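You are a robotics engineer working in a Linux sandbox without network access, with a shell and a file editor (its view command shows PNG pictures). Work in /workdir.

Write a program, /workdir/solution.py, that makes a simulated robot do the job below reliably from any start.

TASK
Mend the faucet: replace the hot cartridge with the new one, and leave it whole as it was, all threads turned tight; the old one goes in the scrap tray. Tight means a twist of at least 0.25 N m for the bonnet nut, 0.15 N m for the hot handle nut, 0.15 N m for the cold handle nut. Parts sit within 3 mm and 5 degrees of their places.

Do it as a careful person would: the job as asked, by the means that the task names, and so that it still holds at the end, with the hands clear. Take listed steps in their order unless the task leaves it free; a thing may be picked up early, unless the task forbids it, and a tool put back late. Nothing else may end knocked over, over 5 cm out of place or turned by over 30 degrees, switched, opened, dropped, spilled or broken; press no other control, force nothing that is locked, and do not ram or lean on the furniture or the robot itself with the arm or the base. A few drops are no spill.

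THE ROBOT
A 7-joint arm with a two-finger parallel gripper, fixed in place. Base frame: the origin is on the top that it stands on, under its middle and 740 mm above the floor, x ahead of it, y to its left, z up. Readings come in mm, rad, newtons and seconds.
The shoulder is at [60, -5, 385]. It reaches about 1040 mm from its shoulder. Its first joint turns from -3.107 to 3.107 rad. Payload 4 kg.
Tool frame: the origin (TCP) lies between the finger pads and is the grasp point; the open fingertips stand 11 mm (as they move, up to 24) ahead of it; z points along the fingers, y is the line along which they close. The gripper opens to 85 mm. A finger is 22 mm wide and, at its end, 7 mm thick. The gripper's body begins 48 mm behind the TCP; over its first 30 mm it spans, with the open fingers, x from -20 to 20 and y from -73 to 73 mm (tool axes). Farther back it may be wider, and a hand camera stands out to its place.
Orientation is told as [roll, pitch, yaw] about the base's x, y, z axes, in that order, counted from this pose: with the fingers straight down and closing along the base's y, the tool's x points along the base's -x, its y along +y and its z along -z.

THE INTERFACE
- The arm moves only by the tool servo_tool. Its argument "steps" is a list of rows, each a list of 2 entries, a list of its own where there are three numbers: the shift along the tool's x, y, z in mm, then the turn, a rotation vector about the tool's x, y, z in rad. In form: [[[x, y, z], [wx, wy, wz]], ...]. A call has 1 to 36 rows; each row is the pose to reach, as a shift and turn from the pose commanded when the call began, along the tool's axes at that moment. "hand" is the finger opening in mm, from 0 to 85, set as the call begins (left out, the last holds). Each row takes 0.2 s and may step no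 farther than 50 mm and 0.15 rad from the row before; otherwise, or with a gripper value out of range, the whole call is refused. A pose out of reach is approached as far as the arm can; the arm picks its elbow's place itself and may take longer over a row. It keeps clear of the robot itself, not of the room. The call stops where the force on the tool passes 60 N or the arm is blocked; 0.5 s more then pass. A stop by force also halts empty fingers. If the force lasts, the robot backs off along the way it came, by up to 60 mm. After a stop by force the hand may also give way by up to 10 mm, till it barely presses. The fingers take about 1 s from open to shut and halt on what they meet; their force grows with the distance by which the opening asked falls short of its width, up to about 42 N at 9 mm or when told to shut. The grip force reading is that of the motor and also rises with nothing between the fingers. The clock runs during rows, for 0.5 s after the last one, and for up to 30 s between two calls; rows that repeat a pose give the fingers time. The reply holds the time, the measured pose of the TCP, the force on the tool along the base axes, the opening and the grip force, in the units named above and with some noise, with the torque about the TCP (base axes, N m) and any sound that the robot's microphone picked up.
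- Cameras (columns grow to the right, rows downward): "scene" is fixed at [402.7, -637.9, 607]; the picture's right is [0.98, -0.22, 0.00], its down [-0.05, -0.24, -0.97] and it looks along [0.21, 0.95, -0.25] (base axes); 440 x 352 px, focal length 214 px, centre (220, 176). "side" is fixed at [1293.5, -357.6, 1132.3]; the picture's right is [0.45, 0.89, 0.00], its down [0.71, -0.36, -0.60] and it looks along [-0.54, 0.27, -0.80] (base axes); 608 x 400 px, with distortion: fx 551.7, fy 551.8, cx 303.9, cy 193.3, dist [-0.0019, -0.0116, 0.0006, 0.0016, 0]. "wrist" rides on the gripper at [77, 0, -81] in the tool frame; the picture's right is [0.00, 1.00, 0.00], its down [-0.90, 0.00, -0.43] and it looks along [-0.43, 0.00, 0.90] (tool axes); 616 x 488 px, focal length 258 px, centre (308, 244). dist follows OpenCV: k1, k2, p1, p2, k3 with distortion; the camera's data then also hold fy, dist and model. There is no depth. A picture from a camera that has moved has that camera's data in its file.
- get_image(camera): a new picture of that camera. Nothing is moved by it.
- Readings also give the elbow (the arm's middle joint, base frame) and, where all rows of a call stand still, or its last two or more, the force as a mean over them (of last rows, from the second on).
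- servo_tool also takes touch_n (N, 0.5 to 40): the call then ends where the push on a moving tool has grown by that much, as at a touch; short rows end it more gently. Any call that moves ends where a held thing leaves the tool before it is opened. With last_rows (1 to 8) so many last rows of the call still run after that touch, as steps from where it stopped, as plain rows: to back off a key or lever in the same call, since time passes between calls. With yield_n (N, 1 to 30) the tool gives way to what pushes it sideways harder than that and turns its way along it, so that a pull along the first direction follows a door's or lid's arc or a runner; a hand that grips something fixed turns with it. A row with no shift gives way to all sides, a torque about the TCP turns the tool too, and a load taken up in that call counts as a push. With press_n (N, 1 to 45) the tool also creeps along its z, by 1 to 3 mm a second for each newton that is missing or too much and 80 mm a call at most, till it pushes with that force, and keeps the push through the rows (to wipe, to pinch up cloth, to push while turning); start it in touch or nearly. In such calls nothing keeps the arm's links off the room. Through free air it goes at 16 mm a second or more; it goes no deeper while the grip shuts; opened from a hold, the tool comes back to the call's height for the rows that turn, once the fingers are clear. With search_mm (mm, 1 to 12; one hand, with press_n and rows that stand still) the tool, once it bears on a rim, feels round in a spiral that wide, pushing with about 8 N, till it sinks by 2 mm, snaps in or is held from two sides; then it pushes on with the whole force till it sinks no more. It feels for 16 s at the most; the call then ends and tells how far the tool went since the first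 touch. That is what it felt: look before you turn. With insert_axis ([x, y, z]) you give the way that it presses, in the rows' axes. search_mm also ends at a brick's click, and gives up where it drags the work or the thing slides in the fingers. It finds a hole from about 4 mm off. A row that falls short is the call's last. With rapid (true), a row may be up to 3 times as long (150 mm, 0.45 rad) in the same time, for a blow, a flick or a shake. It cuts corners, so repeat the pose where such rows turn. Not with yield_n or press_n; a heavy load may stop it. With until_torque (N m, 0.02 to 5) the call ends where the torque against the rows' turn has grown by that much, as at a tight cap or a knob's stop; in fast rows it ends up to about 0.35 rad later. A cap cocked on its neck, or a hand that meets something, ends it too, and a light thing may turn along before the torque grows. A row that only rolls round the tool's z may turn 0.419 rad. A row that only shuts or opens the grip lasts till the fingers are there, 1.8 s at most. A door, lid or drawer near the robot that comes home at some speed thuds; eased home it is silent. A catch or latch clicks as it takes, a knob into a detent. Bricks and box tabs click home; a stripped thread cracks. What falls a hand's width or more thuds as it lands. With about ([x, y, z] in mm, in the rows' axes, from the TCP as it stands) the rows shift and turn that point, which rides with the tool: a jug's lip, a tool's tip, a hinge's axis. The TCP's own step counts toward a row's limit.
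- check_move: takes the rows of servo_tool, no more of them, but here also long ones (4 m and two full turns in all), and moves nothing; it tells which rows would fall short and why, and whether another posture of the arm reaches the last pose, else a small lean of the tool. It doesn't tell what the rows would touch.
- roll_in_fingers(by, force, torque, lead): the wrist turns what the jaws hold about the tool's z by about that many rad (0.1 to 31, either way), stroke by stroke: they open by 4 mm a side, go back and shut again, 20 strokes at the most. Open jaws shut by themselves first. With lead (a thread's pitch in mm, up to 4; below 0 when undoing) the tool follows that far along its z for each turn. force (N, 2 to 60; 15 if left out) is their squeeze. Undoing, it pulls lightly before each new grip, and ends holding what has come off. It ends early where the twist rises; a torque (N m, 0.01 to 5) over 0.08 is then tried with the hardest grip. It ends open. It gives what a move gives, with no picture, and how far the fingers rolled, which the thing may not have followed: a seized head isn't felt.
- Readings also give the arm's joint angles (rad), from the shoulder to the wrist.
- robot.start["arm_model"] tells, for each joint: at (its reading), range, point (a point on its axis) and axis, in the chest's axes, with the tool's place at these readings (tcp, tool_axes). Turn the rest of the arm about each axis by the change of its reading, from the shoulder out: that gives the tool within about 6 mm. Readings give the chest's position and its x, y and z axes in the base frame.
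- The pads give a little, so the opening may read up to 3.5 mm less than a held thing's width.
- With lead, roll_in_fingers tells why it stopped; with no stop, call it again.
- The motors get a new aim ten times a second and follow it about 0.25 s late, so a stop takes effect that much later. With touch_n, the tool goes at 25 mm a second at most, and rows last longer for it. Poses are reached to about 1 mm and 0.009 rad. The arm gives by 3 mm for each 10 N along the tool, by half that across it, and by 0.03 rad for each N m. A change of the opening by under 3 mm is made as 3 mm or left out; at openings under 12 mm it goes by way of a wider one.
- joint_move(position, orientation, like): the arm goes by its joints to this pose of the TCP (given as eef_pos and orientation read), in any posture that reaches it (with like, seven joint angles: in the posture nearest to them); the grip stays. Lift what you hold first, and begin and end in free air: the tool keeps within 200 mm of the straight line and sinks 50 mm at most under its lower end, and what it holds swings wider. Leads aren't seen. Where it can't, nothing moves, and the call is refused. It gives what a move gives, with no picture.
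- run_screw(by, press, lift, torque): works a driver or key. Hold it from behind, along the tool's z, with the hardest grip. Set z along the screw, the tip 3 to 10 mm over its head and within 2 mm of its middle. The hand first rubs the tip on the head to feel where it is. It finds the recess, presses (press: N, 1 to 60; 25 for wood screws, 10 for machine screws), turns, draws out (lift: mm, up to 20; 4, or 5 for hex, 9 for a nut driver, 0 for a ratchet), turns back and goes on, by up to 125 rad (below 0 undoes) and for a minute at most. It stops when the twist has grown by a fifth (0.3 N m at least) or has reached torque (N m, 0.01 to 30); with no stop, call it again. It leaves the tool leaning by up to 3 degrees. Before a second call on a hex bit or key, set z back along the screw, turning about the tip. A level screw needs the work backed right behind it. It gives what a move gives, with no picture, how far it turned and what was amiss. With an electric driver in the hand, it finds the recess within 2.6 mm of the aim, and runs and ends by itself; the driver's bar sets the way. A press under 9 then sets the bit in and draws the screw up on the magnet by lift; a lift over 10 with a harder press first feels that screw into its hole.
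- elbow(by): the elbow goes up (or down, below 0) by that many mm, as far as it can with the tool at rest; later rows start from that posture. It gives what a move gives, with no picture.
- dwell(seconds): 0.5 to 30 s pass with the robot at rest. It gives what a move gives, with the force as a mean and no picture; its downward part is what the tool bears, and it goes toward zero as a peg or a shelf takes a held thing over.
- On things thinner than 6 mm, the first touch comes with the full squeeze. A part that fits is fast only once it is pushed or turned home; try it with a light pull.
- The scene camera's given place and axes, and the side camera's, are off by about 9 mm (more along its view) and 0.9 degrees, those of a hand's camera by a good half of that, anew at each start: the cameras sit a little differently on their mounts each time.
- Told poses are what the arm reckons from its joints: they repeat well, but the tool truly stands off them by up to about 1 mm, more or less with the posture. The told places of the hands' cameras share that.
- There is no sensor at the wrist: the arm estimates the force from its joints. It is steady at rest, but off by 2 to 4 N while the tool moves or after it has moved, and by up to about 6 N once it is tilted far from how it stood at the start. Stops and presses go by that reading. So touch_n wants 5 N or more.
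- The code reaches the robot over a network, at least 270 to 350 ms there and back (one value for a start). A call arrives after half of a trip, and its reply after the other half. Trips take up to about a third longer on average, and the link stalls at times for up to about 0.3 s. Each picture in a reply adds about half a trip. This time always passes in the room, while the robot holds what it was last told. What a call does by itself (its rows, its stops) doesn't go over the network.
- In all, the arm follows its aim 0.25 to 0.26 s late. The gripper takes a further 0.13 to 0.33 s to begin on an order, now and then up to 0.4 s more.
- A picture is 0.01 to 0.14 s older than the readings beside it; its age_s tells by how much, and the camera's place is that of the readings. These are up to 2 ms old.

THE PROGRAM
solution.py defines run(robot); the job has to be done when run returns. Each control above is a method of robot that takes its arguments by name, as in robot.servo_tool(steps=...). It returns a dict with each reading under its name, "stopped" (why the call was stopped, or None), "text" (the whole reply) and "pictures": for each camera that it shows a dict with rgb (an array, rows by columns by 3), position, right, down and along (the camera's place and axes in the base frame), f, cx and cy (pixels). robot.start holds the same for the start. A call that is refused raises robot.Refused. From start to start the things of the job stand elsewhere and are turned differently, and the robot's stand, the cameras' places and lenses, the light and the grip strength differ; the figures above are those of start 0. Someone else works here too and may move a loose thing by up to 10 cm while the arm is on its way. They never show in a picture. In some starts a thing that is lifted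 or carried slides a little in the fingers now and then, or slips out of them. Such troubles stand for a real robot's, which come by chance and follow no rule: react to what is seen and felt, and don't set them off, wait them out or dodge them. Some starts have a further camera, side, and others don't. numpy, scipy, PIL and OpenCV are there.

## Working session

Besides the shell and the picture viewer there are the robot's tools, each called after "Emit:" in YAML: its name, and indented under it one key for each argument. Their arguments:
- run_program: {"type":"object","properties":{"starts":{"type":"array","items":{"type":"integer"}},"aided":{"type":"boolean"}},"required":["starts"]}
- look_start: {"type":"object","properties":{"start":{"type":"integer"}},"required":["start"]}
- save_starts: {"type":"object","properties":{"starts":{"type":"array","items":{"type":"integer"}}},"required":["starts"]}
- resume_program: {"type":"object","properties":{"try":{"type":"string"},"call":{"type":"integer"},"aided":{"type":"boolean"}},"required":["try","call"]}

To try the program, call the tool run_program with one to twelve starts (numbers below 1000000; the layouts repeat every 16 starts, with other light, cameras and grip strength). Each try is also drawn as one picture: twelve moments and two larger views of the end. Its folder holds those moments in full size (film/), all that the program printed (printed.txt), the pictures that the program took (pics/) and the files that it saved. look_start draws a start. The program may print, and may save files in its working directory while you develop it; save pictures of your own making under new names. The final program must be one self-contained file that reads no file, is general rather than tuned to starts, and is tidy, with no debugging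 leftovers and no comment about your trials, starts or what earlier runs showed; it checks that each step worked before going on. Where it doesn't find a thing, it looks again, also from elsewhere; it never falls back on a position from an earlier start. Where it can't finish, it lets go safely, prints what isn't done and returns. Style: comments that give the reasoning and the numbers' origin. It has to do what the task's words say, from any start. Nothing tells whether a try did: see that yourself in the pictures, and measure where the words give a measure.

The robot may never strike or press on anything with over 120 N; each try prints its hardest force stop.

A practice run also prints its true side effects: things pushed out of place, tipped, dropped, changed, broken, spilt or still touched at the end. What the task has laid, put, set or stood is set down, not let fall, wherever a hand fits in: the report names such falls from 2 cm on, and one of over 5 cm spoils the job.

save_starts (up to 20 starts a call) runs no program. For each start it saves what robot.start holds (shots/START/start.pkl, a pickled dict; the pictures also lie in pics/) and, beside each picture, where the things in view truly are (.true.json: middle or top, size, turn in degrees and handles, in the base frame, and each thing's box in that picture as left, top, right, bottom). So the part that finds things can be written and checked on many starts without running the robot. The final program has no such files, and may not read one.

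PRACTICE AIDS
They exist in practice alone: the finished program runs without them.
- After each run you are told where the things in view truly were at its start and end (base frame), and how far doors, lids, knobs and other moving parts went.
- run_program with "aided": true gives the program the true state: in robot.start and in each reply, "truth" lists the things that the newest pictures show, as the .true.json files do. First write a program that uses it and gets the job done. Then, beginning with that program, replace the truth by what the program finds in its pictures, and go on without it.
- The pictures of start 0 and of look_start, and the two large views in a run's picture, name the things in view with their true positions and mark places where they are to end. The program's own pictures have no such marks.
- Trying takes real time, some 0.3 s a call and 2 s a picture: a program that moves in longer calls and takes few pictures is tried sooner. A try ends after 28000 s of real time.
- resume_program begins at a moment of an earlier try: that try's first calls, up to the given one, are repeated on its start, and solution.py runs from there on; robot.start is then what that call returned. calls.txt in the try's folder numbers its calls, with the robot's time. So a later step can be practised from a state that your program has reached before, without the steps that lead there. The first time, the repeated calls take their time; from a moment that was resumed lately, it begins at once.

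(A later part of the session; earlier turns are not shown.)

```bash
cd /workdir && cat src/d_vision.py
```

```text
# ------------------------------------------------------------------------------------------ vision

@dataclass(frozen=True, eq=False)
class View:
    """One wrist picture, with the tool's pose and opening then, and solids that count as hiding what is behind.

    Brightness and colour cast differ from camera to camera, so the colour maps are scaled by the wood of the
    table. Each ramps from 0 to 1 in the gap between its own material's value and that of the next one.
    """
    picture: dict
    tool: Pose
    opening: float
    mount_error: Pose
    screens: tuple = ()
    blurs: dict = field(default_factory=dict, init=False)

    @cached_property
    def rgb(self):
        return self.picture["rgb"].astype(np.float32)

    @cached_property
    def told(self):
        axes = np.column_stack([self.picture[name] for name in ("right", "down", "along")])
        return Pose(np.array(self.picture["position"], float), Rotation.from_matrix(axes).as_matrix())

    @cached_property
    def camera(self):
        """The camera's told place, corrected by the error of its mount."""
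        return self.told @ self.mount_error

    def project(self, points, camera=None):
        """The pixels that show these points."""
        local = (camera or self.camera).into(points)
        centre = vec(self.picture["cx"], self.picture["cy"]) - 0.5
        return centre + self.picture["f"] * local[..., :2] / np.maximum(local[..., 2:], 1e-3)

    def sample(self, image, points):
        """The image where it shows these points; NaN beyond its border."""
        pixels = self.project(points).astype(np.float32)
        if not pixels.size:
            return np.zeros(pixels.shape[:-1] + image.shape[2:])
        flat = pixels.reshape(-1, pixels.shape[-2], 2)
        values = cv2.remap(np.float32(image), flat, None, cv2.INTER_LINEAR, borderValue=(np.nan,) * 4)
        return values.reshape(pixels.shape[:-1] + image.shape[2:])

    def blot(self, image, bodies):
        """The image with NaN where it shows these convex bodies, each given by its points."""
        image = np.array(image, np.float32)
        for points in bodies:
            pixels = self.project(points[self.camera.into(points)[:, 2] > 3])
            if len(pixels):
                cv2.fillConvexPoly(image, cv2.convexHull(pixels.round().astype(np.int32)), np.nan)
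        return image

    @cached_property
    def clear(self):
        """1 where the picture shows the room, NaN where the hand or a screen may hide it."""
        hand = [self.tool.out(list(product(*box))) for box in hand_boxes(self.opening)[:-3]]
        return self.blot(np.ones(self.rgb.shape[:2]), hand + [solid.points(1) for solid in self.screens])

    def share(self, amount):
        """A colour difference as a share of the brightness, so that shade does not change it."""
        return amount / (self.rgb.sum(axis=2) + 30)

    @cached_property
    def red(self):
        """About 0.45 on red paint, 0 on white, metal and wood, whose green lies midway from red to blue."""
        r, g, b = np.moveaxis(self.rgb, 2, 0)
        return np.maximum(self.share(r - g - abs(g - b)), 0)

    @cached_property
    def blue(self):
        return np.maximum(self.share(self.rgb[..., 2] - self.rgb[..., 0]), 0)

    @cached_property
    def warmth(self):
        """Red over blue, scaled so that the wood, which fills most of a picture, has 1 under any cast."""
        smooth = cv2.GaussianBlur(self.rgb, (0, 0), 0.7) + 12
        warmth = np.log(smooth[..., 0] / smooth[..., 2]) * self.clear
        return warmth / max(np.nanpercentile(warmth, 65), 0.2)

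    @cached_property
    def light(self):
        """Brightness, scaled so that the wood has 1."""
        light = self.rgb.mean(axis=2)
        return light / np.median(light[self.warmth > 0.8])

    @cached_property
    def grey(self):
        return ramp(self.warmth, 0.8, 0.55)

    @cached_property
    def white(self):
        return self.grey * ramp(self.light, 0.65, 0.95)

    @cached_property
    def black(self):
        return self.grey * ramp(self.light, 0.95, 0.65)

    @cached_property
    def flush(self):
        """Red over green, scaled so that the wood has 1."""
        smooth = cv2.GaussianBlur(self.rgb, (0, 0), 0.7) + 12
        flush = np.log(smooth[..., 0] / smooth[..., 1]) * self.clear
        return flush / max(np.median(flush[self.warmth > 0.8]), 0.08)

    @cached_property
    def scarlet(self):
        return ramp(self.flush, 1.6, 2.4)

    @cached_property
    def brass(self):
        return ramp(self.warmth, 1.45, 1.85) * ramp(self.red, 0.3, 0.2)

    @cached_property
    def green(self):
        return ramp(self.flush, 0.6, 0.3) * ramp(self.warmth, 0.4, 0.6)

    @cached_property
    def edges(self):
        """Each pixel's edge as a vector at twice its angle, so that light to dark equals dark to light.

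        Its length is a half at a change of 4 % a pixel, which is well over the wood's grain, and 1 at most.
        """
        logs = np.log(cv2.GaussianBlur(self.rgb, (0, 0), 0.8) + 15)
        dx, dy = (cv2.Sobel(logs, -1, *order) / 8 for order in ((1, 0), (0, 1)))
        doubled = np.dstack([(dx * dx - dy * dy).mean(axis=2), (2 * dx * dy).mean(axis=2)])
        size = np.linalg.norm(doubled, axis=2, keepdims=True) + 1e-12
        return doubled / (size + 0.04 * np.sqrt(size))

    def blurred_edges(self, pixels):
        """The edges, spread so that an outline finds them from this far off."""
        if pixels not in self.blurs:
            edges = cv2.GaussianBlur(self.edges, (0, 0), pixels) if pixels else self.edges
            self.blurs[pixels] = edges * self.clear[..., None]
        return self.blurs[pixels]

    @cached_property
    def clutter(self):
        """Strong edges, less most of those that all run one way, as a shadow's border does."""
        size = np.linalg.norm(self.edges, axis=2, keepdims=True) + 1e-9
        strong = ramp(size, 0.4, 0.7)
        aligned = np.linalg.norm(cv2.GaussianBlur(self.edges / size * strong, (0, 0), 5), axis=2)
        share = aligned / (cv2.GaussianBlur(strong, (0, 0), 5) + 1e-6)
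        return strong[..., 0] * (1 - 0.7 * share ** 2) * self.clear


def ramp(values, zero, one):
    """0 up to the value zero, 1 from the value one on, and linear between them."""
    return np.clip((values - zero) / (one - zero), 0, 1)


def level_grid(centre, half, step):
    """Points on a level square round the centre, as rows by columns by 3."""
    offsets = np.arange(-half, half + step / 2, step)
    return centre + np.stack([*np.meshgrid(offsets, offsets), np.zeros((len(offsets),) * 2)], axis=-1)


def peaks(scores, spacing, floor, count):
    """Indices of the highest local maxima above the floor, best first."""
    found = np.argwhere((scores == ndimage.maximum_filter(scores, spacing)) & (scores > floor))
    return [tuple(index) for index in sorted(found, key=lambda index: -scores[tuple(index)])[:count]]


def find_discs(view, colour, near, within):
    """Centres of the coloured index discs, taken to be level with the point near, best first."""
    grid = level_grid(near, within + 14, 1.0)
    patch = np.nan_to_num(view.sample(colour, grid))
    distance = np.linalg.norm(level_grid(np.zeros(3), 14, 1.0), axis=2)
    inside, outside = distance < DISC_RADIUS, (distance > DISC_RADIUS + 2) & (distance < 14)
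    scores = cv2.filter2D(patch, -1, inside / inside.sum() - 2 * outside / outside.sum())
    centres = [fit_disc(view, colour, grid[index]) for index in peaks(scores, 15, 0.05, 4)]
    return [centre for centre in centres if centre is not None and np.linalg.norm(centre - near) < within]


def fit_disc(view, colour, centre):
    """The centre of the circle where the colour ends, or None if that is no circle of the right size."""
    spokes, radii = ring(1.0, 36), np.arange(5.5, 12, 0.1)
    for _ in range(3):
        profiles = np.nan_to_num(view.sample(colour, centre + spokes[:, None] * radii[:, None]))
        ends = radii[ndimage.gaussian_filter1d(profiles, 5, axis=1, order=1).argmin(axis=1)]
        design = np.column_stack([spokes[:, :2], np.ones(len(spokes))])
        fit = optimize.least_squares(lambda x: design @ x - ends, [0, 0, DISC_RADIUS], loss="cauchy", f_scale=0.3)
        centre = centre + vec(*fit.x[:2], 0)
    is_round = np.median(abs(fit.fun)) < 0.4
    return centre if is_round and abs(fit.x[2] - DISC_RADIUS) < 1.1 else None


def spot_faucet(view):
    """Frames of the faucet that this picture allows: a red and a blue disc, the valves' distance apart.

    Before it is calibrated, the camera's mount can put that distance off by a centimetre.
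    """
    below = vec(*view.camera.p[:2], DISC_HEIGHT)
    hots, colds = (find_discs(view, colour, below, 550) for colour in (view.red, view.blue))
    return [upright(hot * [1, 1, 0], np.arctan2(*(cold - hot)[1::-1])) for hot in hots for cold in colds
            if abs(np.linalg.norm(cold - hot) - VALVE_SPACING) < 14]


def calibrate(sightings, faucet):
    """Fits the camera's mount and the faucet's frame to sightings of the discs: (view, disc, pixel).

    Returns both, and the median miss in pixels. The mount is told to be off by about 5 mm and 0.01 rad.
    """
    def unpack(x):
        return Pose(x[:3] * 5, rot(x[3:6] * 0.01)), upright(vec(x[6], x[7], 0), x[8])

    def misses(x):
        error, frame = unpack(x)
        seen = [view.project(frame.out(disc), view.told @ error) - pixel for view, disc, pixel in sightings]
        return np.r_[np.ravel(seen), 0.4 * x[:6]]

    fit = optimize.least_squares(misses, np.r_[np.zeros(6), faucet.p[:2], faucet.yaw], loss="soft_l1")
    return *unpack(fit.x), np.median(abs(fit.fun[:-6]))


def spread(points, places):
    """The points of a thing at each of its possible places, given as rows of x, y and yaw."""
    x, y, yaw = places.T[:, :, None]
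    cos, sin = np.cos(yaw), np.sin(yaw)
    return np.stack([x + cos * points[:, 0] - sin * points[:, 1], y + sin * points[:, 0] + cos * points[:, 1],
                     np.broadcast_to(points[:, 2], (len(places), len(points)))], axis=-1)


def climb(score, start, steps, rounds=4, count=5):
    """The best parameters near the start, on ever finer grids, and their score."""
    offsets = np.array(list(product(*[np.linspace(-step, step, count) for step in steps])))
    for scale in 0.5 ** np.arange(rounds):
        scores = score(start + offsets * scale)
        start = start + offsets[scores.argmax()] * scale
    return start, scores.max()


def fit_patch(views, colour, frame, border, xs, ys, yaws):
    """Finds a thing of one colour by its border: points on it, and the ways outward from them.

    The grids are in the frame. The score is the colour's mean step across the border in the picture
    that shows it best, so a border half out of sight scores a half at most.
    """
    def steps(places, width):
        sides = [frame.out(spread(border[0] + side * width * border[1], places)) for side in (-1, 1)]
        seen = [[view.sample(getattr(view, colour), points) for points in sides] for view in views]
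        return np.array([np.nan_to_num(inner - outer).mean(axis=1) for inner, outer in seen])

    places, spacing = np.array(list(product(xs, ys, yaws))), [grid[1] - grid[0] for grid in (xs, ys, yaws)]
    scores = np.concatenate([steps(some, spacing[0]).sum(axis=0) for some in np.array_split(places, 20)])
    start = places[scores.argmax()]
    best, _ = climb(lambda near: sum(steps(near, width).sum(axis=0) for width in (2, 5, 10)), start, spacing)
    return frame @ upright([*best[:2], 0], best[2]), steps(best[None], 6).max()


def polygon_border(corners, count):
    """Points along the lines from corner to corner, and the ways to their right within the polygon's plane."""
    corners = np.array(corners, float)
    normal = unit(np.cross(corners[1] - corners[0], corners[2] - corners[1]))
    shares = np.linspace(0.08, 0.92, count)[:, None]
    lines = list(zip(corners, corners[1:]))
    return (np.vstack([a + shares * (b - a) for a, b in lines]),
            np.repeat([unit(np.cross(b - a, normal)) for a, b in lines], count, axis=0))


def find_tray(views, near, within):
    """The black tray's frame, and its score. Its border is taken a little under the rim."""
    (x, y), z = TRAY_HALF - 2, TRAY_RIM - 6
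    border = polygon_border([(x, y, z), (-x, y, z), (-x, -y, z), (x, -y, z), (x, y, z)], 6)
    grid = np.arange(-within, within + 1, 16.0)
    return fit_patch(views, "black", upright(near), border, grid, grid, np.arange(0, np.pi, np.pi / 12))


def find_leaflet(views, faucet):
    """The leaflet leans behind the faucet and faces it; its lower edge and the foot of its sides are sought."""
    foot, rise = vec(LEAFLET_HALF, 0, 0), 0.5 * LEAFLET_TOP
    border = polygon_border([rise - foot, -foot, foot, rise + foot], 9)
    return fit_patch(views, "white", faucet, border, np.arange(-400, 601, 16.0), np.arange(60, 420, 16.0),
                     np.arange(-0.6, 0.61, 0.08))


def find_table_edge(views, faucet):
    """How far the table reaches in front of the faucet: the one line there that all pictures agree on."""
    xs, ys = np.arange(-200, 500, 5.0), np.arange(-75, -400, -1.0)
    grid = faucet.out(np.stack([*np.meshgrid(xs, ys), np.zeros((len(ys), len(xs)))], axis=-1))
    strips = np.array([view.sample(view.light * view.clear, grid) for view in views])
    slopes = np.nan_to_num(np.clip(strips[:, :-6] - strips[:, 6:], -0.15, 0.15)).sum(axis=(0, 2))
    return ys[3 + abs(slopes).argmax()]


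def outline(part, eye, spacing):
    """The edges of a part that an eye in its frame sees: points, and the piece of line that each stands for."""
    points, lines = [], []
    for frame, profile in part.pieces:
        x, y, z = frame.into(eye)
        rims = profile[profile[:, 0] > 3] if frame.axis[2] > 0.5 else []
        own = [ring(radius, int(TURN * radius / spacing) + 4, height) for radius, height in rims]
        ways = [np.cross(UP, rim) * TURN / len(rim) for rim in own]
        for (r0, z0), (r1, z1) in zip(profile, profile[1:]):
            # A cone's flank is seen edge on where its normal is square to the line of sight.
            cosine = (r0 + (r1 - r0) * (z - z0) / (z1 - z0)) / (np.hypot(x, y) + 1e-9) if z1 > z0 else 1
            count = int(np.hypot(r1 - r0, z1 - z0) / spacing) + 1
            flanks = np.arctan2(y, x) + vec(-1, 1) * np.arccos(cosine) if abs(cosine) < 1 else []
            for angle in [*flanks, *np.linspace(0, TURN, part.flutes * (z1 > z0 + 5), endpoint=False)]:
                a, b = (vec(r * np.cos(angle), r * np.sin(angle), h) for r, h in ((r0, z0), (r1, z1)))
                own.append(a + np.outer(np.arange(0.5, count), b - a) / count)
                ways.append(np.tile((b - a) / count, (count, 1)))
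        points += [frame.out(piece) for piece in own]
        lines += [piece @ frame.R.T for piece in ways]
    points, lines = np.vstack(points), np.vstack(lines)
    seen = in_sight(part, points, eye)
    return points[seen], lines[seen]


def in_sight(part, points, eye):
    """Which of the part's own points it does not hide from the eye."""
    ways = unit(eye - points)[:, None] * vec(1.5, 3, 5, 8, 12, 17, 24, 33, 45)[:, None]
    return ~part.contains(points[:, None] + ways).any(axis=1)


def unhidden(points, eye, solids):
    """Which points no solid hides from the eye."""
    seen = np.ones(len(points), bool)
    for solid in solids:
        way = points[:, None] + (eye - points)[:, None] * np.linspace(0.15, 0.9, 16)[:, None] ** 2
        seen &= solid.distance(way).min(axis=1) > 0
    return seen


class Sketch:
    """What one picture would show of a part at a place, for scoring small motions of the part.

    A motion is a row of six: a shift, and a turn about the part's middle.
    """

    def __init__(self, view, part, place, solids=(), spacing=2.0):
        self.view, self.pivot = view, place.out(part.middle)
        eye = place.into(view.camera.p)
        points, lines = outline(part, eye, spacing)
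        drawn = view.project(place.out(points + lines)) - view.project(place.out(points))
        self.scale = view.picture["f"] / max(view.camera.into(self.pivot)[2], 1)
        self.whole = np.linalg.norm(drawn, axis=1).sum() / self.scale
        seen = unhidden(place.out(points), view.camera.p, solids)
        self.points, drawn = place.out(points[seen]), drawn[seen]
        self.lengths = np.linalg.norm(drawn, axis=1) / self.scale
        doubled = 2 * np.arctan2(drawn[:, 1], drawn[:, 0])
        self.normals = -np.column_stack([np.cos(doubled), np.sin(doubled)])
        rings = [(colour, ring(radius, 12, height)) for colour, radius, height in part.paints]
        rings = [(colour, place.out(dots[in_sight(part, dots, eye)])) for colour, dots in rings]
        self.paints = [(getattr(view, colour), dots[unhidden(dots, view.camera.p, solids)]) for colour, dots in rings]

    def sample(self, image, points, motions):
        """The image at the points, in one row for each motion."""
        turns = Rotation.from_rotvec(motions[:, 3:]).as_matrix()
        moved = (points - self.pivot) @ turns.transpose(0, 2, 1) + (self.pivot + motions[:, :3])[:, None]
        return self.view.sample(image, moved)

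    def edge_hits(self, motions, blur):
        """Up to 1 where an edge runs along the outline, down to -1 where one crosses it; the blur is in mm."""
        image = self.view.blurred_edges(min(round(blur * self.scale), 6))
        return (self.sample(image, self.points, motions) * self.normals).sum(axis=2)

    def score(self, motions, blur):
        """Evidence for the part, in mm of matched outline.

        What is in the picture but does not match counts against it. A dot of colour weighs as much as 2 mm.
        """
        score = np.nan_to_num(self.edge_hits(motions, blur) - 0.15 / (1 + blur)) @ self.lengths
        for image, dots in self.paints:
            score += 2 * np.nan_to_num(self.sample(image, dots, motions) - 0.35).sum(axis=1)
        return score

    def tally(self):
        """The length of outline that is matched, that is in the picture, and that there is."""
        hits = self.edge_hits(np.zeros((1, 6)), 0)[0]
        shown = np.isfinite(hits)
        return hits[shown] @ self.lengths[shown], self.lengths[shown].sum(), self.whole


# A place for a part, its score, the share of the outline in view that is matched, and the share that is in view.
Fit = namedtuple("Fit", "place score agreement shown")
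NO_FIT = Fit(None, 0.0, 0.0, 0.0)


def freedoms(shifts=(), turns=()):
    """The shifts and the turns as rows of motions."""
    return np.array([np.r_[shift, 0, 0, 0] for shift in shifts] + [np.r_[0, 0, 0, turn] for turn in turns])


def refine(views, part, place, free, solids=()):
    """Moves the place within the freedoms, rows of motions that span the search, to fit the pictures."""
    for blur, share in ((2, 1), (1, 0.4), (0, 0.15)):
        sketches = [Sketch(view, part, place, solids) for view in views]
        best, score = climb(lambda mix: sum(sketch.score(mix @ free, blur) for sketch in sketches),
                            np.zeros(len(free)), np.full(len(free), share), 3, 5 if len(free) < 5 else 3)
        motion, pivot = best @ free, sketches[0].pivot
        place = Pose(pivot + motion[:3] + rot(motion[3:]) @ (place.p - pivot), rot(motion[3:]) @ place.R)
    matched, shown, whole = np.sum([Sketch(view, part, place, solids).tally() for view in views], axis=0)
    return Fit(place, score, matched / max(shown, 1), shown / whole)


def shows_underside(views, handle):
    """The handle's hole is 8.5 wide on top, and chamfered to about 10 below."""
    radii, widths = np.arange(2, 7.5, 0.1), []
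    rays = handle.out(ring(1.0, 36)[:, None] * radii[:, None] + HANDLE.height * UP)
    for view in views:
        profiles = view.sample(view.light * view.clear, rays)
        off_face = abs(profiles - profiles[:, -8:].mean(axis=1, keepdims=True))
        ends = np.where(off_face > 0.45 * np.median(off_face[:, :8]), radii, 0).max(axis=1)
        widths += [np.percentile(ends[:18] + ends[18:], 75)] if ends.all() else []
    return bool(widths) and np.median(widths) > 9.25


def odd_spots(views, grid, top, size, solids):
    """Where on a top the pictures show clutter of this size that no solid accounts for: (strength, spot)."""
    level = top.top
    bodies = [np.maximum(solid.points(4), [-np.inf, -np.inf, level]) for solid in solids if solid.top > level + 1]
    seen = np.array([view.sample(view.blot(view.clutter, bodies), grid + (level + size) * UP) for view in views])
    blur = (3 + size / 2) / np.linalg.norm(grid[0, 1] - grid[0, 0])
    amount = ndimage.gaussian_filter(np.nansum(seen, axis=0), blur)
    weight = ndimage.gaussian_filter(np.isfinite(seen).sum(axis=0, dtype=float), blur)
    density = amount / (weight + 0.5) * (top.distance(grid + level * UP) < 1)
    return [(density[index], grid[index] + (level + size) * UP) for index in peaks(density, 11, 0.02, 12)]


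def views_of(views, point, solids):
    """The three nearest pictures that show the room round the point."""
    probes = point + ring(12, 6)
    showing = [view for view in views
               if (np.isfinite(view.sample(view.clear, probes)) & unhidden(probes, view.camera.p, solids)).any()]
    return sorted(showing, key=lambda view: np.linalg.norm(view.camera.p - point))[:3]


def scan(views, part, spot, top, solids):
    """The three likeliest places of the part on a top, within about its own size of the spot."""
    shifts = level_grid(np.zeros(3), 12 + 3 * (part.size // 5), 3.0).reshape(-1, 3)
    thickness = min(part.radius, part.height / 2)
    room = np.min([solid.distance(spot + shifts + thickness * UP) for solid in solids], axis=0)
    shifts = shifts[(top.distance(spot + shifts) < 1) & (room > 2)]
    options = []
    for attitude in part.attitudes if len(shifts) and views else []:
        # The outline changes little over so short a way, so one sketch serves for all the shifts.
        place = part.resting(attitude, spot)
        scores = sum(Sketch(view, part, place, spacing=4).score(freedoms(shifts), 1.5) for view in views)
        options.append((scores.max(), place.shifted(shifts[scores.argmax()])))
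    return [place for _, place in sorted(options, key=lambda option: -option[0])[:3]]
```

```bash
cd /workdir && sed -n 1,480p src/e_job.py
```

```text
# ---------------------------------------------------------------------------------------- planning

# What the hand keeps from other things: where there is room, where there is enough, and at the least.
ROOMY, ENOUGH, TIGHT = 15.0, 5.0, 2.0
# Above this height of the TCP the hand clears everything on the table, the leaflet (265) included.
HIGH = 340.0
LEANS = (0, 0.15, -0.15, 0.3, -0.3, 0.45, -0.45, -0.6, 0.65, 0.9)
# Near the table the camera limits the lean to about -0.6 and the wrist to about 1.1. So a part is turned
# by a quarter at a time: taken at one of these leans and set down a quarter turn on.
TURNING = [(lean, 0, 0, True) for lean in (-0.55, -0.45, 1.02)]

# A way to take a part: the tool's pose, the grip, the room left to the hand, the attitude in which to set
# the part down, and whether that brings it nearer to being held upright and squarely.
Plan = namedtuple("Plan", "pose grip room rest direct")


def facing(point, roll, pitch=0.0):
    """Tool axes over a point; with roll 0 the camera is on the side away from the base."""
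    return tool_axes(bearing(point) + roll - np.pi, pitch)


def hand_at(point, roll=0.0, pitch=0.0):
    return pulled_into_reach(Pose(np.array(point, float), facing(point, roll, pitch)))


def hand_over(point, height):
    """A pose that shows the point between the fingertips and the picture's top."""
    def off_centre(pose):
        x, _, z = pose.into(point) - CAMERA
        return abs(np.arctan2(-x, z) - 0.25)

    return min((hand_at(vec(*point[:2], height), 0, pitch) for pitch in np.arange(-0.3, 0.71, 0.1)), key=off_centre)


class Bench:
    """Where the things are, and what room they leave."""

    def __init__(self, faucet):
        self.faucet = faucet
        self.tray = self.leaflet = self.table_edge = None
        # Where the parts belong, and where those are that are neither held nor lost.
        self.seats = {part: faucet.raised(part.seat) for part in COVERS + (OLD, NEW)}
        self.places = {part: self.seats[part] for part in COVERS + (OLD,)}
        # Spots on the table from where a part could not be taken directly.
        self.bad_spots = []

    def on_valve(self, place):
        return np.linalg.norm((place.p - self.faucet.p)[:2]) < 15 and place.p[2] > 50

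    def under_deck(self, points):
        """Whether the deck's board lies over any of the points."""
        board = deck_board(self.faucet)
        return ((board.distance(points * [1, 1, 0] + board.top * UP) < 1) & (points[:, 2] < board.pose.p[2])).any()

    def in_tray(self, part):
        """All of it is within the walls."""
        x, y, z = abs(self.tray.into(self.places[part].out(part.points))).max(axis=0)
        return x < TRAY_HALF[0] and y < TRAY_HALF[1] and z < part.height + TRAY_RIM

    def solids(self, without=None):
        """All that stands on the table, but for one part."""
        return (ROBOT_STAND + faucet_solids(self.faucet)
                + (leaflet_solids(self.leaflet) if self.leaflet else [])
                + (tray_solids(self.tray) if self.tray else [])
                + [solid for part, place in self.places.items() if part is not without for solid in part.solids(place)])

    def tops(self):
        """What a fallen part can lie on."""
        return [TABLE, tray_floor(self.tray), deck_board(self.faucet)]

    # -- recognising

    def suspects(self, views, part):
        """Points where the pictures show something unknown, the most striking first."""
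        xs, ys = np.arange(-420, 720, 3.0), np.arange(self.table_edge + 12, 420, 3.0)
        grid = self.faucet.out(np.stack([*np.meshgrid(xs, ys), np.zeros((len(ys), len(xs)))], axis=-1))
        solids = self.solids(without=part) + [tray_floor(self.tray)]
        found = [spot for top in self.tops() for spot in odd_spots(views, grid, top, min(part.size, 22), solids)]
        return [point for _, point in sorted(found, key=lambda spot: -spot[0]) if np.linalg.norm(point) < 1000]

    def identify(self, views, part, guesses):
        """The best fit that starts from one of these places. On the valve it may rise, elsewhere slide."""
        def free(place):
            yaw = [0.15 * UP] if part.spoke or not on_end(place) else []
            return freedoms([5 * UP] if self.on_valve(place) else 3 * np.eye(3)[:2], yaw)

        fits = [refine(views, part, guess, free(guess), self.solids(without=part)) for guess in guesses]
        return max(fits, key=lambda fit: fit.score, default=NO_FIT)

    def refit(self, views, part):
        """The best fit within 20 mm of the part's noted place."""
        place, shifts = self.places[part], level_grid(np.zeros(3), 20, 2.0).reshape(-1, 3)
        best = shifts[sum(Sketch(view, part, place).score(freedoms(shifts), 1) for view in views).argmax()]
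        return self.identify(views, part, [place, place.shifted(best)])

    def neighbours(self, part):
        """The loose parts within a hand's half width of this one, nearest first."""
        middle = self.places[part].out(part.middle)
        gaps = {other: np.linalg.norm(place.out(other.middle) - middle) - other.radius - part.radius
                for other, place in self.places.items() if other is not part and not self.on_valve(place)}
        return sorted((other for other in gaps if gaps[other] < 55), key=gaps.get)

    def loosen(self, views, part, fit):
        """A part that leans on something fits clearly better once it is free to tilt and rise."""
        turns = 0.2 * fit.place.R.T[:2 + bool(part.spoke)]
        loose = refine(views, part, fit.place, freedoms(4 * np.eye(3), turns), self.solids(without=part))
        sunk = fit.place.out(part.points)[:, 2].min() - loose.place.out(part.points)[:, 2].min()
        return loose if loose.score > 1.15 * fit.score and sunk < 3 else fit

    def fit_at(self, views, part, point):
        """The best fit of the part at rest on whatever lies under the point."""
        top = max((top for top in self.tops() if top.top < point[2] and top.distance(vec(*point[:2], top.top)) < 1),
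                  key=lambda top: top.top)
        solids, board = self.solids(without=part), deck_board(self.faucet)
        views = views_of(views, point, solids)
        guesses = scan(views, part, vec(*point[:2], top.top), top, solids)
        if top is TABLE and board.distance(point) < 60:
            # It may lie partly under the deck; what that hides must not count against it.
            screened = [replace(view, screens=(board,)) for view in views]
            guesses += scan(screened, part, point * [1, 1, 0], top, solids)
        # A corner of the deck or the stand can match an outline too; such a fit reaches deep into it.
        fits, hard = (self.identify(views, part, [guess]) for guess in guesses), deck_solids(self.faucet) + ROBOT_STAND
        return max((fit for fit in fits if clearance(hard, [fit.place], part.points) > -6),
                   key=lambda fit: fit.score, default=NO_FIT)

    def fit_on_valve(self, views, part):
        """It may have dropped back over the stem, unless what it would hide there shows better than it does."""
        seat = self.seats[part]
        views = views_of(views, seat.out(part.height * UP), [])
        standing = [attitude for attitude in part.attitudes if attitude[2, 2] > 0.9] if views else []
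        fit = self.identify(views, part, [Pose(seat.p + rise * UP, R) for rise in (2, 12) for R in standing[::2]])
        if fit.place and part not in COVERS:
            fit = self.loosen(views, part, fit)
        hidden = [(other, place) for other, place in self.places.items()
                  if other is not part and fit.place and part.contains(fit.place.into(place.out(other.middle)))]
        return fit if all(self.identify(views, other, [place]).score < fit.score for other, place in hidden) else NO_FIT

    # -- ways for the hand

    def keeps_off_shelf(self, pose):
        """The arm's links reach up to 95 mm from the line between its joints; a lean swings the elbow aside."""
        links = np.linspace(elbow_of(pose), wrist_of(pose), 4)
        return wall_shelf(self.faucet).distance(links).min() > 110 + 150 * min(np.pi - pose.tilt, 0.5)

    def route(self, start, goal, points, roll):
        """Rows up, across and down for the points that ride on the tool, as low as the things on the way allow."""
        solids = self.solids() + [TABLE]
        for height in np.arange(min(start.p[2], goal.p[2]), HIGH + 120, 20):
            a, b = (pulled_into_reach(pose.raised(max(height - pose.p[2], 0))) for pose in (start, goal))
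            across = [a] + sweep(a, b, 22, roll)
            if clearance(solids, across, points) >= 10 and all(map(self.keeps_off_shelf, across[1:])):
                return straight(start, a, 20) + across + straight(b, goal, 20)
        raise Mishap("there is no free way for the hand")

    def vantage(self, point, roll, distance):
        """A pose that shows the point just beyond the fingertips, from this far or as near as there is room."""
        solids = self.solids() + [TABLE]
        for farther, pitch in product(np.arange(0, 250, 30), (0, 0.3)):
            R = facing(point, roll, pitch)
            pose = pulled_into_reach(Pose(point - R @ (CAMERA + (distance + farther) * vec(-0.3, 0, 0.95)), R))
            if clearance(solids, [pose], hand_points(85)) > 25:
                return pose if self.keeps_off_shelf(pose.raised(40)) else None
        return None

    def room_for(self, pose, grip):
        """What the open hand keeps from other things on its way to the pose."""
        if not in_reach(pose) or not self.keeps_off_shelf(pose.raised(100)):
            return -np.inf
        hover = pose.backed(grip.way_in)
        way = [pose, pose.backed(grip.way_in / 2), hover, hover.raised(30), hover.raised(70)]
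        return min(clearance(self.solids(without=grip.part), way, hand_points(grip.opening)), ROOMY)

    # -- grips

    def plan(self, part, place, lean, aside=0.0, higher=0.0, turning=False, spare=12):
        """The best yaw for a grip of this kind, or None. The fingers close level and square to the part's axis."""
        tilt = place.tilt
        quarters = int(tilt > 2) if turning else round(tilt / (TURN / 4))
        if part.spoke:
            # Level pads hold it between its spokes. Leaning ones would ride over those, so they take their ends.
            first, count = place.yaw + (tilt < STANDING and not lean) * TURN / 8, 4
        else:
            # A cover that lies is short enough to be moved by its two faces too.
            sides = 4 if part in COVERS and abs(place.axis[2]) < 0.1 and not turning else 2
            first, count = (place.yaw, 24) if on_end(place) else (np.arctan2(*place.axis[1::-1]), sides)
        plans = []
        for yaw in first + np.arange(count) * TURN / count:
            R = tool_axes(yaw, lean)
            sideways = unit((R[:, 0] * (0.5 - lean) if on_end(place) else place.axis) * [1, 1, 0])
            # The handle cannot lie on its side; set on edge a little past upright, it tips onto its underside.
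            turn = rot(swing(place.axis, (UP, unit(sideways + 0.25 * UP * bool(part.spoke)), -UP)[quarters]))
            pose, grip = grip_on(part, place, R, aside, higher, turn[2])
            grip = grip._replace(spare=spare)
            hand, body = pose.out(hand_points(round(grip.width))), place.out(part.points)
            if all((hand @ up).min() > (body @ up).min() for up in (UP, turn[2])):
                direct = turning or (tilt < STANDING and not (lean or aside or higher))
                plans.append(Plan(pose, grip, self.room_for(pose, grip), turn @ place.R, direct))
        return max(plans, key=lambda plan: self.merit(plan, part in (HANDLE, BELL) and tilt < STANDING), default=None)

    def merit(self, plan, keeps_yaw):
        """Enough room comes first. A part that goes back turned as it was needs room for this grip on its seat too."""
        pose, grip, room = plan[:3]
        at_seat = self.room_for(self.seats[grip.part] @ grip.held.inverse(), grip) if keeps_yaw else 0
        return min(room, ENOUGH), room + max(at_seat, 0) / 2 - lean_and_roll(pose)[1] ** 2

    def strongest_plan(self, part, place):
        """The grip that leans the wrist nearest to the base, where its own weight loads the shoulder least."""
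        grips = [grip_on(part, place, facing(place.p, roll, lean), higher=8)
                 for lean, roll in product(np.arange(0, 0.91, 0.05), np.arange(-0.6, 0.61, 0.15))]
        plans = (Plan(pose, grip, self.room_for(pose, grip), place.R, False)
                 for pose, grip in sorted(grips, key=lambda option: stretch(wrist_of(option[0]))))
        return next((plan for plan in plans if plan.room >= ENOUGH), None)

    def plans(self, part, place):
        """Ways to take the part that leave the hand some room: direct ones, then ever more awkward ones."""
        # Stretched out to 690 the arm lifts only 13 N, and a cartridge's seals may hold with more.
        if part not in COVERS and self.on_valve(place) and stretch(place.p) > 520:
            yield from filter(None, [self.strongest_plan(part, place)])
            return
        standing = place.tilt < STANDING
        turning, asides = [] if standing else TURNING, (0,) if part.spoke else (0, 6, -6)
        holds = [(0, 10) if standing and part.height > 50 else (0,)]
        # A cartridge's body just fits under the deck. Pulled by the shank it would cock and jam there.
        if part not in COVERS and standing and self.under_deck(place.out(part.points)):
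            holds.insert(0, (-24,))
        for highers, (spare, least) in product(holds, ((12, ENOUGH), (5, TIGHT))):
            kinds = sorted(product(LEANS, asides, highers), key=lambda kind: np.abs(kind) @ [1, 1 / 25, 1 / 30])
            plans = (self.plan(part, place, *kind, spare=spare) for kind in turning + kinds)
            yield from (plan for plan in plans if plan and plan.room >= least)

    def openness(self, part, points):
        """How far these points are from other things, from the table's edge and from the limits of easy reach."""
        level, board = points * [1, 1, 0], deck_board(self.faucet)
        # The deck counts as a tall block, so that each step from under it is a gain.
        solids = self.solids(without=part) + [board._replace(pose=board.pose.raised(-150), height=300)]
        limits = [self.faucet.into(level)[:, 1] - self.table_edge, stretch(level) - 240, 730 - stretch(level)]
        return np.min([solid.distance(level + height * UP) for solid in solids for height in (5, 45)] + limits, axis=0)

    def strokes(self, part, place):
        """Where the fingertips start, their stroke, how far the part goes with it, and the opening on the way there.

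        From behind, shut fingers push a part. From on top they can only roll it, half as far as they go themselves.
        The end of a spoke, or of a cartridge that lies, can also be pinched and dragged.
        """
        body, waist = place.out(part.points), place.out(part.waist * UP)
        level, low = vec(1, 1, 0), (body[:, 2].min() + 4) * UP
        for way, gain in product(ring(1, 12), (20, 40)):
            yield (waist - (((waist - body) @ way).max() + 14) * way) * level + low, (gain + 4) * way, gain * way, 0
        ends = [(part.middle + (part.radius - 5) * way, 26) for way in ring(1, 4) if part.spoke]
        if not on_end(place):
            for side, behind in product((1, -1), part.radius * vec(0.9, 0.5, 0)):
                way = side * unit(np.cross(place.axis, UP))
                yield waist - behind * way + 0.8 * part.radius * UP, (2 * behind + 14) * way, (behind + 7) * way, 0
            ends += [] if part in COVERS else [(np.zeros(3), 60), (part.height * UP, 40)]
        for (end, opening), way, gain in product(ends, ring(1, 12), (10, 25, 45)):
            yield place.out(end) * level + low, gain * way, gain * way, opening

    def ways_to_rake(self, part, place):
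        """For a part that cannot be gripped: the strokes that free it most, each with a pose for its start."""
        solids, waist = self.solids(without=part), place.out([part.waist * UP])
        options = list(self.strokes(part, place))
        gains = self.openness(part, waist + [gain for _, _, gain, _ in options]) - self.openness(part, waist)
        touching = min(clearance(solids, [place], part.points), 0) - 1
        for tips, stroke, gain, opening in (options[index] for index in np.argsort(-gains) if gains[index] > 3):
            if clearance(solids, straight(place, place.shifted(gain), 5), part.points) < touching:
                continue
            for lean, roll in product((0, 0.35, -0.35, 0.7, -0.6), vec(0, 1, -1, 2, -2, 3, -3, 4, -4) * TURN / 12):
                R = facing(tips, roll, lean)
                pose = Pose(tips + R @ [PAD_HALF * np.sign(lean), 0, -tip_lead(0)], R)
                rows = [pose.raised(90), pose.raised(40), pose, pose.shifted(stroke), pose.shifted(stroke).backed(30)]
                # Pads that meet an end up to about 45 degrees askew swing the light part square.
                square = not opening or abs(R[:, 1] @ unit((tips - waist[0]) * [1, 1, 0])) < 0.75
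                if (square and all(map(in_reach, rows[1:])) and self.keeps_off_shelf(rows[0])
                        and clearance(solids, rows, hand_points(opening)) > TIGHT):
                    yield pose, stroke, gain, opening
                    break

    # -- places to put things

    def stances(self, grip, place):
        """Tool poses with the held part at the place, at any yaw that will do, best first: (pose, room)."""
        # The handle and the bell go back turned as they were, unless the wrist cannot turn that far.
        as_it_was = grip.part in (HANDLE, BELL) and self.on_valve(place)
        count, weight = 4 if as_it_was and grip.part.spoke else 24, 6 if as_it_was else 1
        options = []
        for spin in wrap(np.arange(count) * TURN / count):
            pose = leaned_into_reach(place.spun(spin, place.out(grip.part.middle)) @ grip.held.inverse())
            room = self.room_for(pose, grip)
            options.append((weight * abs(spin) + lean_and_roll(pose)[1] ** 2 - room, pose, room))
        return [option[1:] for option in sorted(options, key=lambda option: option[0])]

    def free_spots(self, part, near):
        """Places on the table, best first: near the point, with room all round, and where nothing gets lost."""
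        grid = np.array(list(product(np.arange(-400, 601, 15), np.arange(self.table_edge + 52, 320, 15), [0.0])))
        spots = self.faucet.out(grid)
        solids = self.solids(without=part) + [tray_floor(self.tray), STAND_ZONE]
        # The hand needs room over the new cartridge while all the rest stands about.
        solids += [post(self.places[NEW], 0, 0, 50, 0, 80)] if part is not NEW and NEW in self.places else []
        room = np.min([solid.distance(spots + height * UP) for solid in solids for height in (5, 50)], axis=0)
        reach = stretch(spots)
        cost = np.linalg.norm((spots - near)[:, :2], axis=1) + 3 * np.maximum(70 - room, 0)
        # What falls or tips over may roll a hand's length: off the table or, if it is low enough, under the deck.
        cost += 3 * np.maximum(130 - (grid[:, 1] - self.table_edge), 0)
        if part is not BELL:
            cost += 2 * np.maximum(130 - block(self.faucet, (0, VALVE_SPACING), (-50, 50), (0, 1)).distance(spots), 0)
        for bad in self.bad_spots:
            cost += 400 * (np.linalg.norm((spots - bad)[:, :2], axis=1) < 40)
        usable = (room > 45) & (reach > REACH[0] + 15) & (reach < REACH[1] - 40)
        return spots[usable][np.argsort(cost[usable])]

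    def table_stances(self, grip, rest, near):
        """For each free spot, the tool poses that rest the held part there."""
        for spot in self.free_spots(grip.part, near):
            yield [pose for pose, room in self.stances(grip, grip.part.resting(rest, spot)) if room >= 10]

    def parkings(self, grip, rest, near):
        """Tool poses that rest the held part on the table; first those from where it can be taken directly."""
        leads_on, second_best = {}, []

        def handy(place):
            if grip.part.spoke and not on_end(place):
                place = upright(place.p * [1, 1, 0])
            for kind in [(0,)] if place.tilt < STANDING else TURNING:
                plan = self.plan(grip.part, place, *kind)
                if plan and plan.room >= 8:
                    # Whether there is room to set the part down again after a turn only depends on the lean.
                    if kind not in leads_on:
                        leads_on[kind] = kind not in TURNING or any(self.table_stances(plan.grip, plan.rest, near))
                    if leads_on[kind]:
                        return True
            return False

        for poses in self.table_stances(grip, rest, near):
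            # Unless it ends upright, the way that it points decides whether it can be turned further.
            for pose in poses[:1] if rest[2, 2] > 0.9 else poses:
                if handy(pose @ grip.held):
                    yield pose
                else:
                    second_best.append(pose)
        yield from second_best

    def tray_stances(self, grip, rest):
        """Tool poses that rest the held part in the tray, from its middle outward."""
        spots = np.array(list(product((0, -20, 20, -40, 40), (0, -13, 13, -26, 26), [TRAY_FLOOR])))
        for spot in spots[np.argsort(np.linalg.norm(spots, axis=1))]:
            pose, room = self.stances(grip, grip.part.resting(rest, self.tray.out(spot)))[0]
            if room >= 8 and clearance(self.solids(without=grip.part), [pose], grip.body) >= 8:
                yield pose

    def way_out(self, start, grip):
        """Rows that lift the held part by 60 mm, first sideways where something overhangs it."""
        start = start.raised(0 if self.under_deck(start.out(grip.body)) else 3)
        solids, hand, options = self.solids(), hand_points(round(grip.width)), []
        for shift in np.vstack([np.zeros(3)] + [ring(distance, 12) for distance in (10, 25, 45)]):
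            aside = start.shifted(shift)
            rows = straight(start, aside, 5) + straight(aside, pulled_into_reach(aside.raised(60)), 10)
            room = min(clearance(solids, rows, hand), clearance(solids, rows, grip.body) + 4, 8)
            above = min(clearance(solids, rows[-6:] + [rows[-1].raised(50)], grip.body), 8)
            options.append((room + above - 0.03 * np.linalg.norm(shift), rows))
        return [start] + max(options, key=lambda option: option[0])[1]


# --------------------------------------------------------------------------------------------- job

# Both threads take four turns. A stroke of the wrist goes from this roll to its opposite.
THREAD_TURNS, STROKE_ROLL = 4, 2.2
# The share of its outline that a part's edges must match; it is 0.3 to 0.7 where the part is.
MATCH = 0.25
# The score that earns a close look, and the score that counts there, for each mm of a part's size. That is
# half of what a part has in shadow.
HINT, EVIDENCE = 30.0, 5.0
# A held part may slide down unnoticed, by up to about the length of the pads; this much is kept free under it.
SLIDE = 35.0


class Job:
    """The robot at its work."""

    def __init__(self, robot):
        self.arm = Arm(robot)
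        self.mount_error = ORIGIN
        # The part that is being dealt with, the grip on it, and the attitude in which to set it down.
        self.bench = self.part = self.grip = self.rest = None

    # -- moving and looking

    def route(self, goal):
        """Rows to the goal that keep the hand, and what it holds, off all things."""
        points = hand_points(round(self.arm.opening))
        if self.grip:
            points = np.vstack([points, self.grip.body, self.grip.body - (SLIDE - 10) * self.arm.aim.R[2]])
        return self.bench.route(self.arm.aim, goal, points, self.arm.roll)

    def travel(self, goal):
        """Goes to the goal through free air, with the arm in its plain posture."""
        for _ in range(2):
            if self.arm.contorted:
                self.arm.unfold(self.bench.faucet.out([VALVE_SPACING / 2, 0, 0]))
            self.arm.glide(self.route(goal))
            # Only with the fingers down does the work need the whole of the wrist's roll.
            if not self.arm.contorted or goal.axis[2] > -0.95:
                break

    def manages(self, pose, grip=None):
        """Whether the arm could go to the pose and back out. With the fingers down, its model is enough to tell."""
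        if pose.axis[2] < -0.98:
            return True
        with suppress(Mishap):
            above, below = pulled_into_reach(pose.raised(SLIDE + 5)), pose.raised(-4)
            out = pulled_into_reach(pose.backed(grip.way_in if grip else 30))
            return self.arm.can_follow(self.route(above) + straight(above, below, 15) + straight(below, out, 15))
        return False

    def look(self):
        return View(self.arm.picture(), self.arm.pose, self.arm.opening, self.mount_error)

    def look_from(self, pose):
        """Until the faucet is found there is no plan of the table; the poses then are high over everything."""
        if self.bench:
            self.travel(pose)
        else:
            self.arm.glide(sweep(self.arm.aim, pose, 35, self.arm.roll))
        return self.look()

    def look_round(self, point, distance):
        """Pictures of the point from three sides, as far as there is room for the hand."""
        rolls = vec(1.4, 0, -1.4) * (1 if self.arm.roll > 0 else -1)
        poses = [self.bench.vantage(point, roll, distance) for roll in rolls]
        return [self.look_from(pose) for pose in poses if pose]

    def find_faucet(self):
        """Looks from the start, then from ahead of the base, in a widening round."""
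        def lookouts():
            yield self.look()
            for angle, roll in ((0, 0), (0, -1.3), (0, 1.3), (-0.5, 0), (0.5, 0), (1, 0), (-1, 0)):
                yield self.look_from(hand_at(vec(60 + 400 * np.cos(angle), 400 * np.sin(angle), HIGH + 20), roll, 0.3))

        for view in lookouts():
            for guess in spot_faucet(view):
                overviews = self.measure_faucet(guess)
                if overviews:
                    return overviews
        raise Failure("the faucet was not found")

    def measure_faucet(self, guess):
        """Calibrates on the index discs, from high up along the deck and then from all round the hot one."""
        sightings = []

        def sight(pose):
            view = self.look_from(pose)
            for disc, colour in ((HOT_DISC, view.red), (COLD_DISC, view.blue)):
                for centre in find_discs(view, colour, guess.out(disc), 40)[:1]:
                    sightings.append((view, disc, view.project(centre)))
            return view

        overviews = [sight(hand_over(guess.out([x, 0, 0]), HIGH)) for x in (340, 120, -80)]
        if len(sightings) < 3:
            return None
        self.mount_error, guess, _ = calibrate(sightings, guess)
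        close_ups = [sight(hand_at(guess.out([0, 0, height]), roll)) for roll, height in
                     ((-1, 290), (-1.4, 240), (-2.1, 180), (-1.05, 180), (0, 180), (1.05, 180), (2.1, 180), (1.4, 240))]
        self.mount_error, faucet, miss = calibrate(sightings, guess)
        if miss > 1.5 or len(sightings) < 8:
            return None
        overviews, close_ups = ([replace(view, mount_error=self.mount_error) for view in views]
                                for views in (overviews, close_ups))
        self.bench, self.arm.shelf = Bench(faucet), wall_shelf(faucet)
        # The handle turns freely on the stem, so the way that its spokes point has to be noted.
        guesses = [self.bench.seats[HANDLE].spun(yaw, faucet.p) for yaw in np.arange(-0.6, 0.7, 0.4)]
        fit = max((refine(close_ups[1:], HANDLE, guess, freedoms([UP], [0.2 * UP]), NUT.solids(self.bench.seats[NUT]))
                   for guess in guesses), key=lambda fit: fit.score)
        self.bench.seats[HANDLE] = self.bench.places[HANDLE] = upright(guesses[0].p, fit.place.yaw)
        return overviews

    def survey(self):
        """Finds the faucet, and then the rest, first in the pictures that were taken from high up."""
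        views = self.find_faucet()
        bench = self.bench
```

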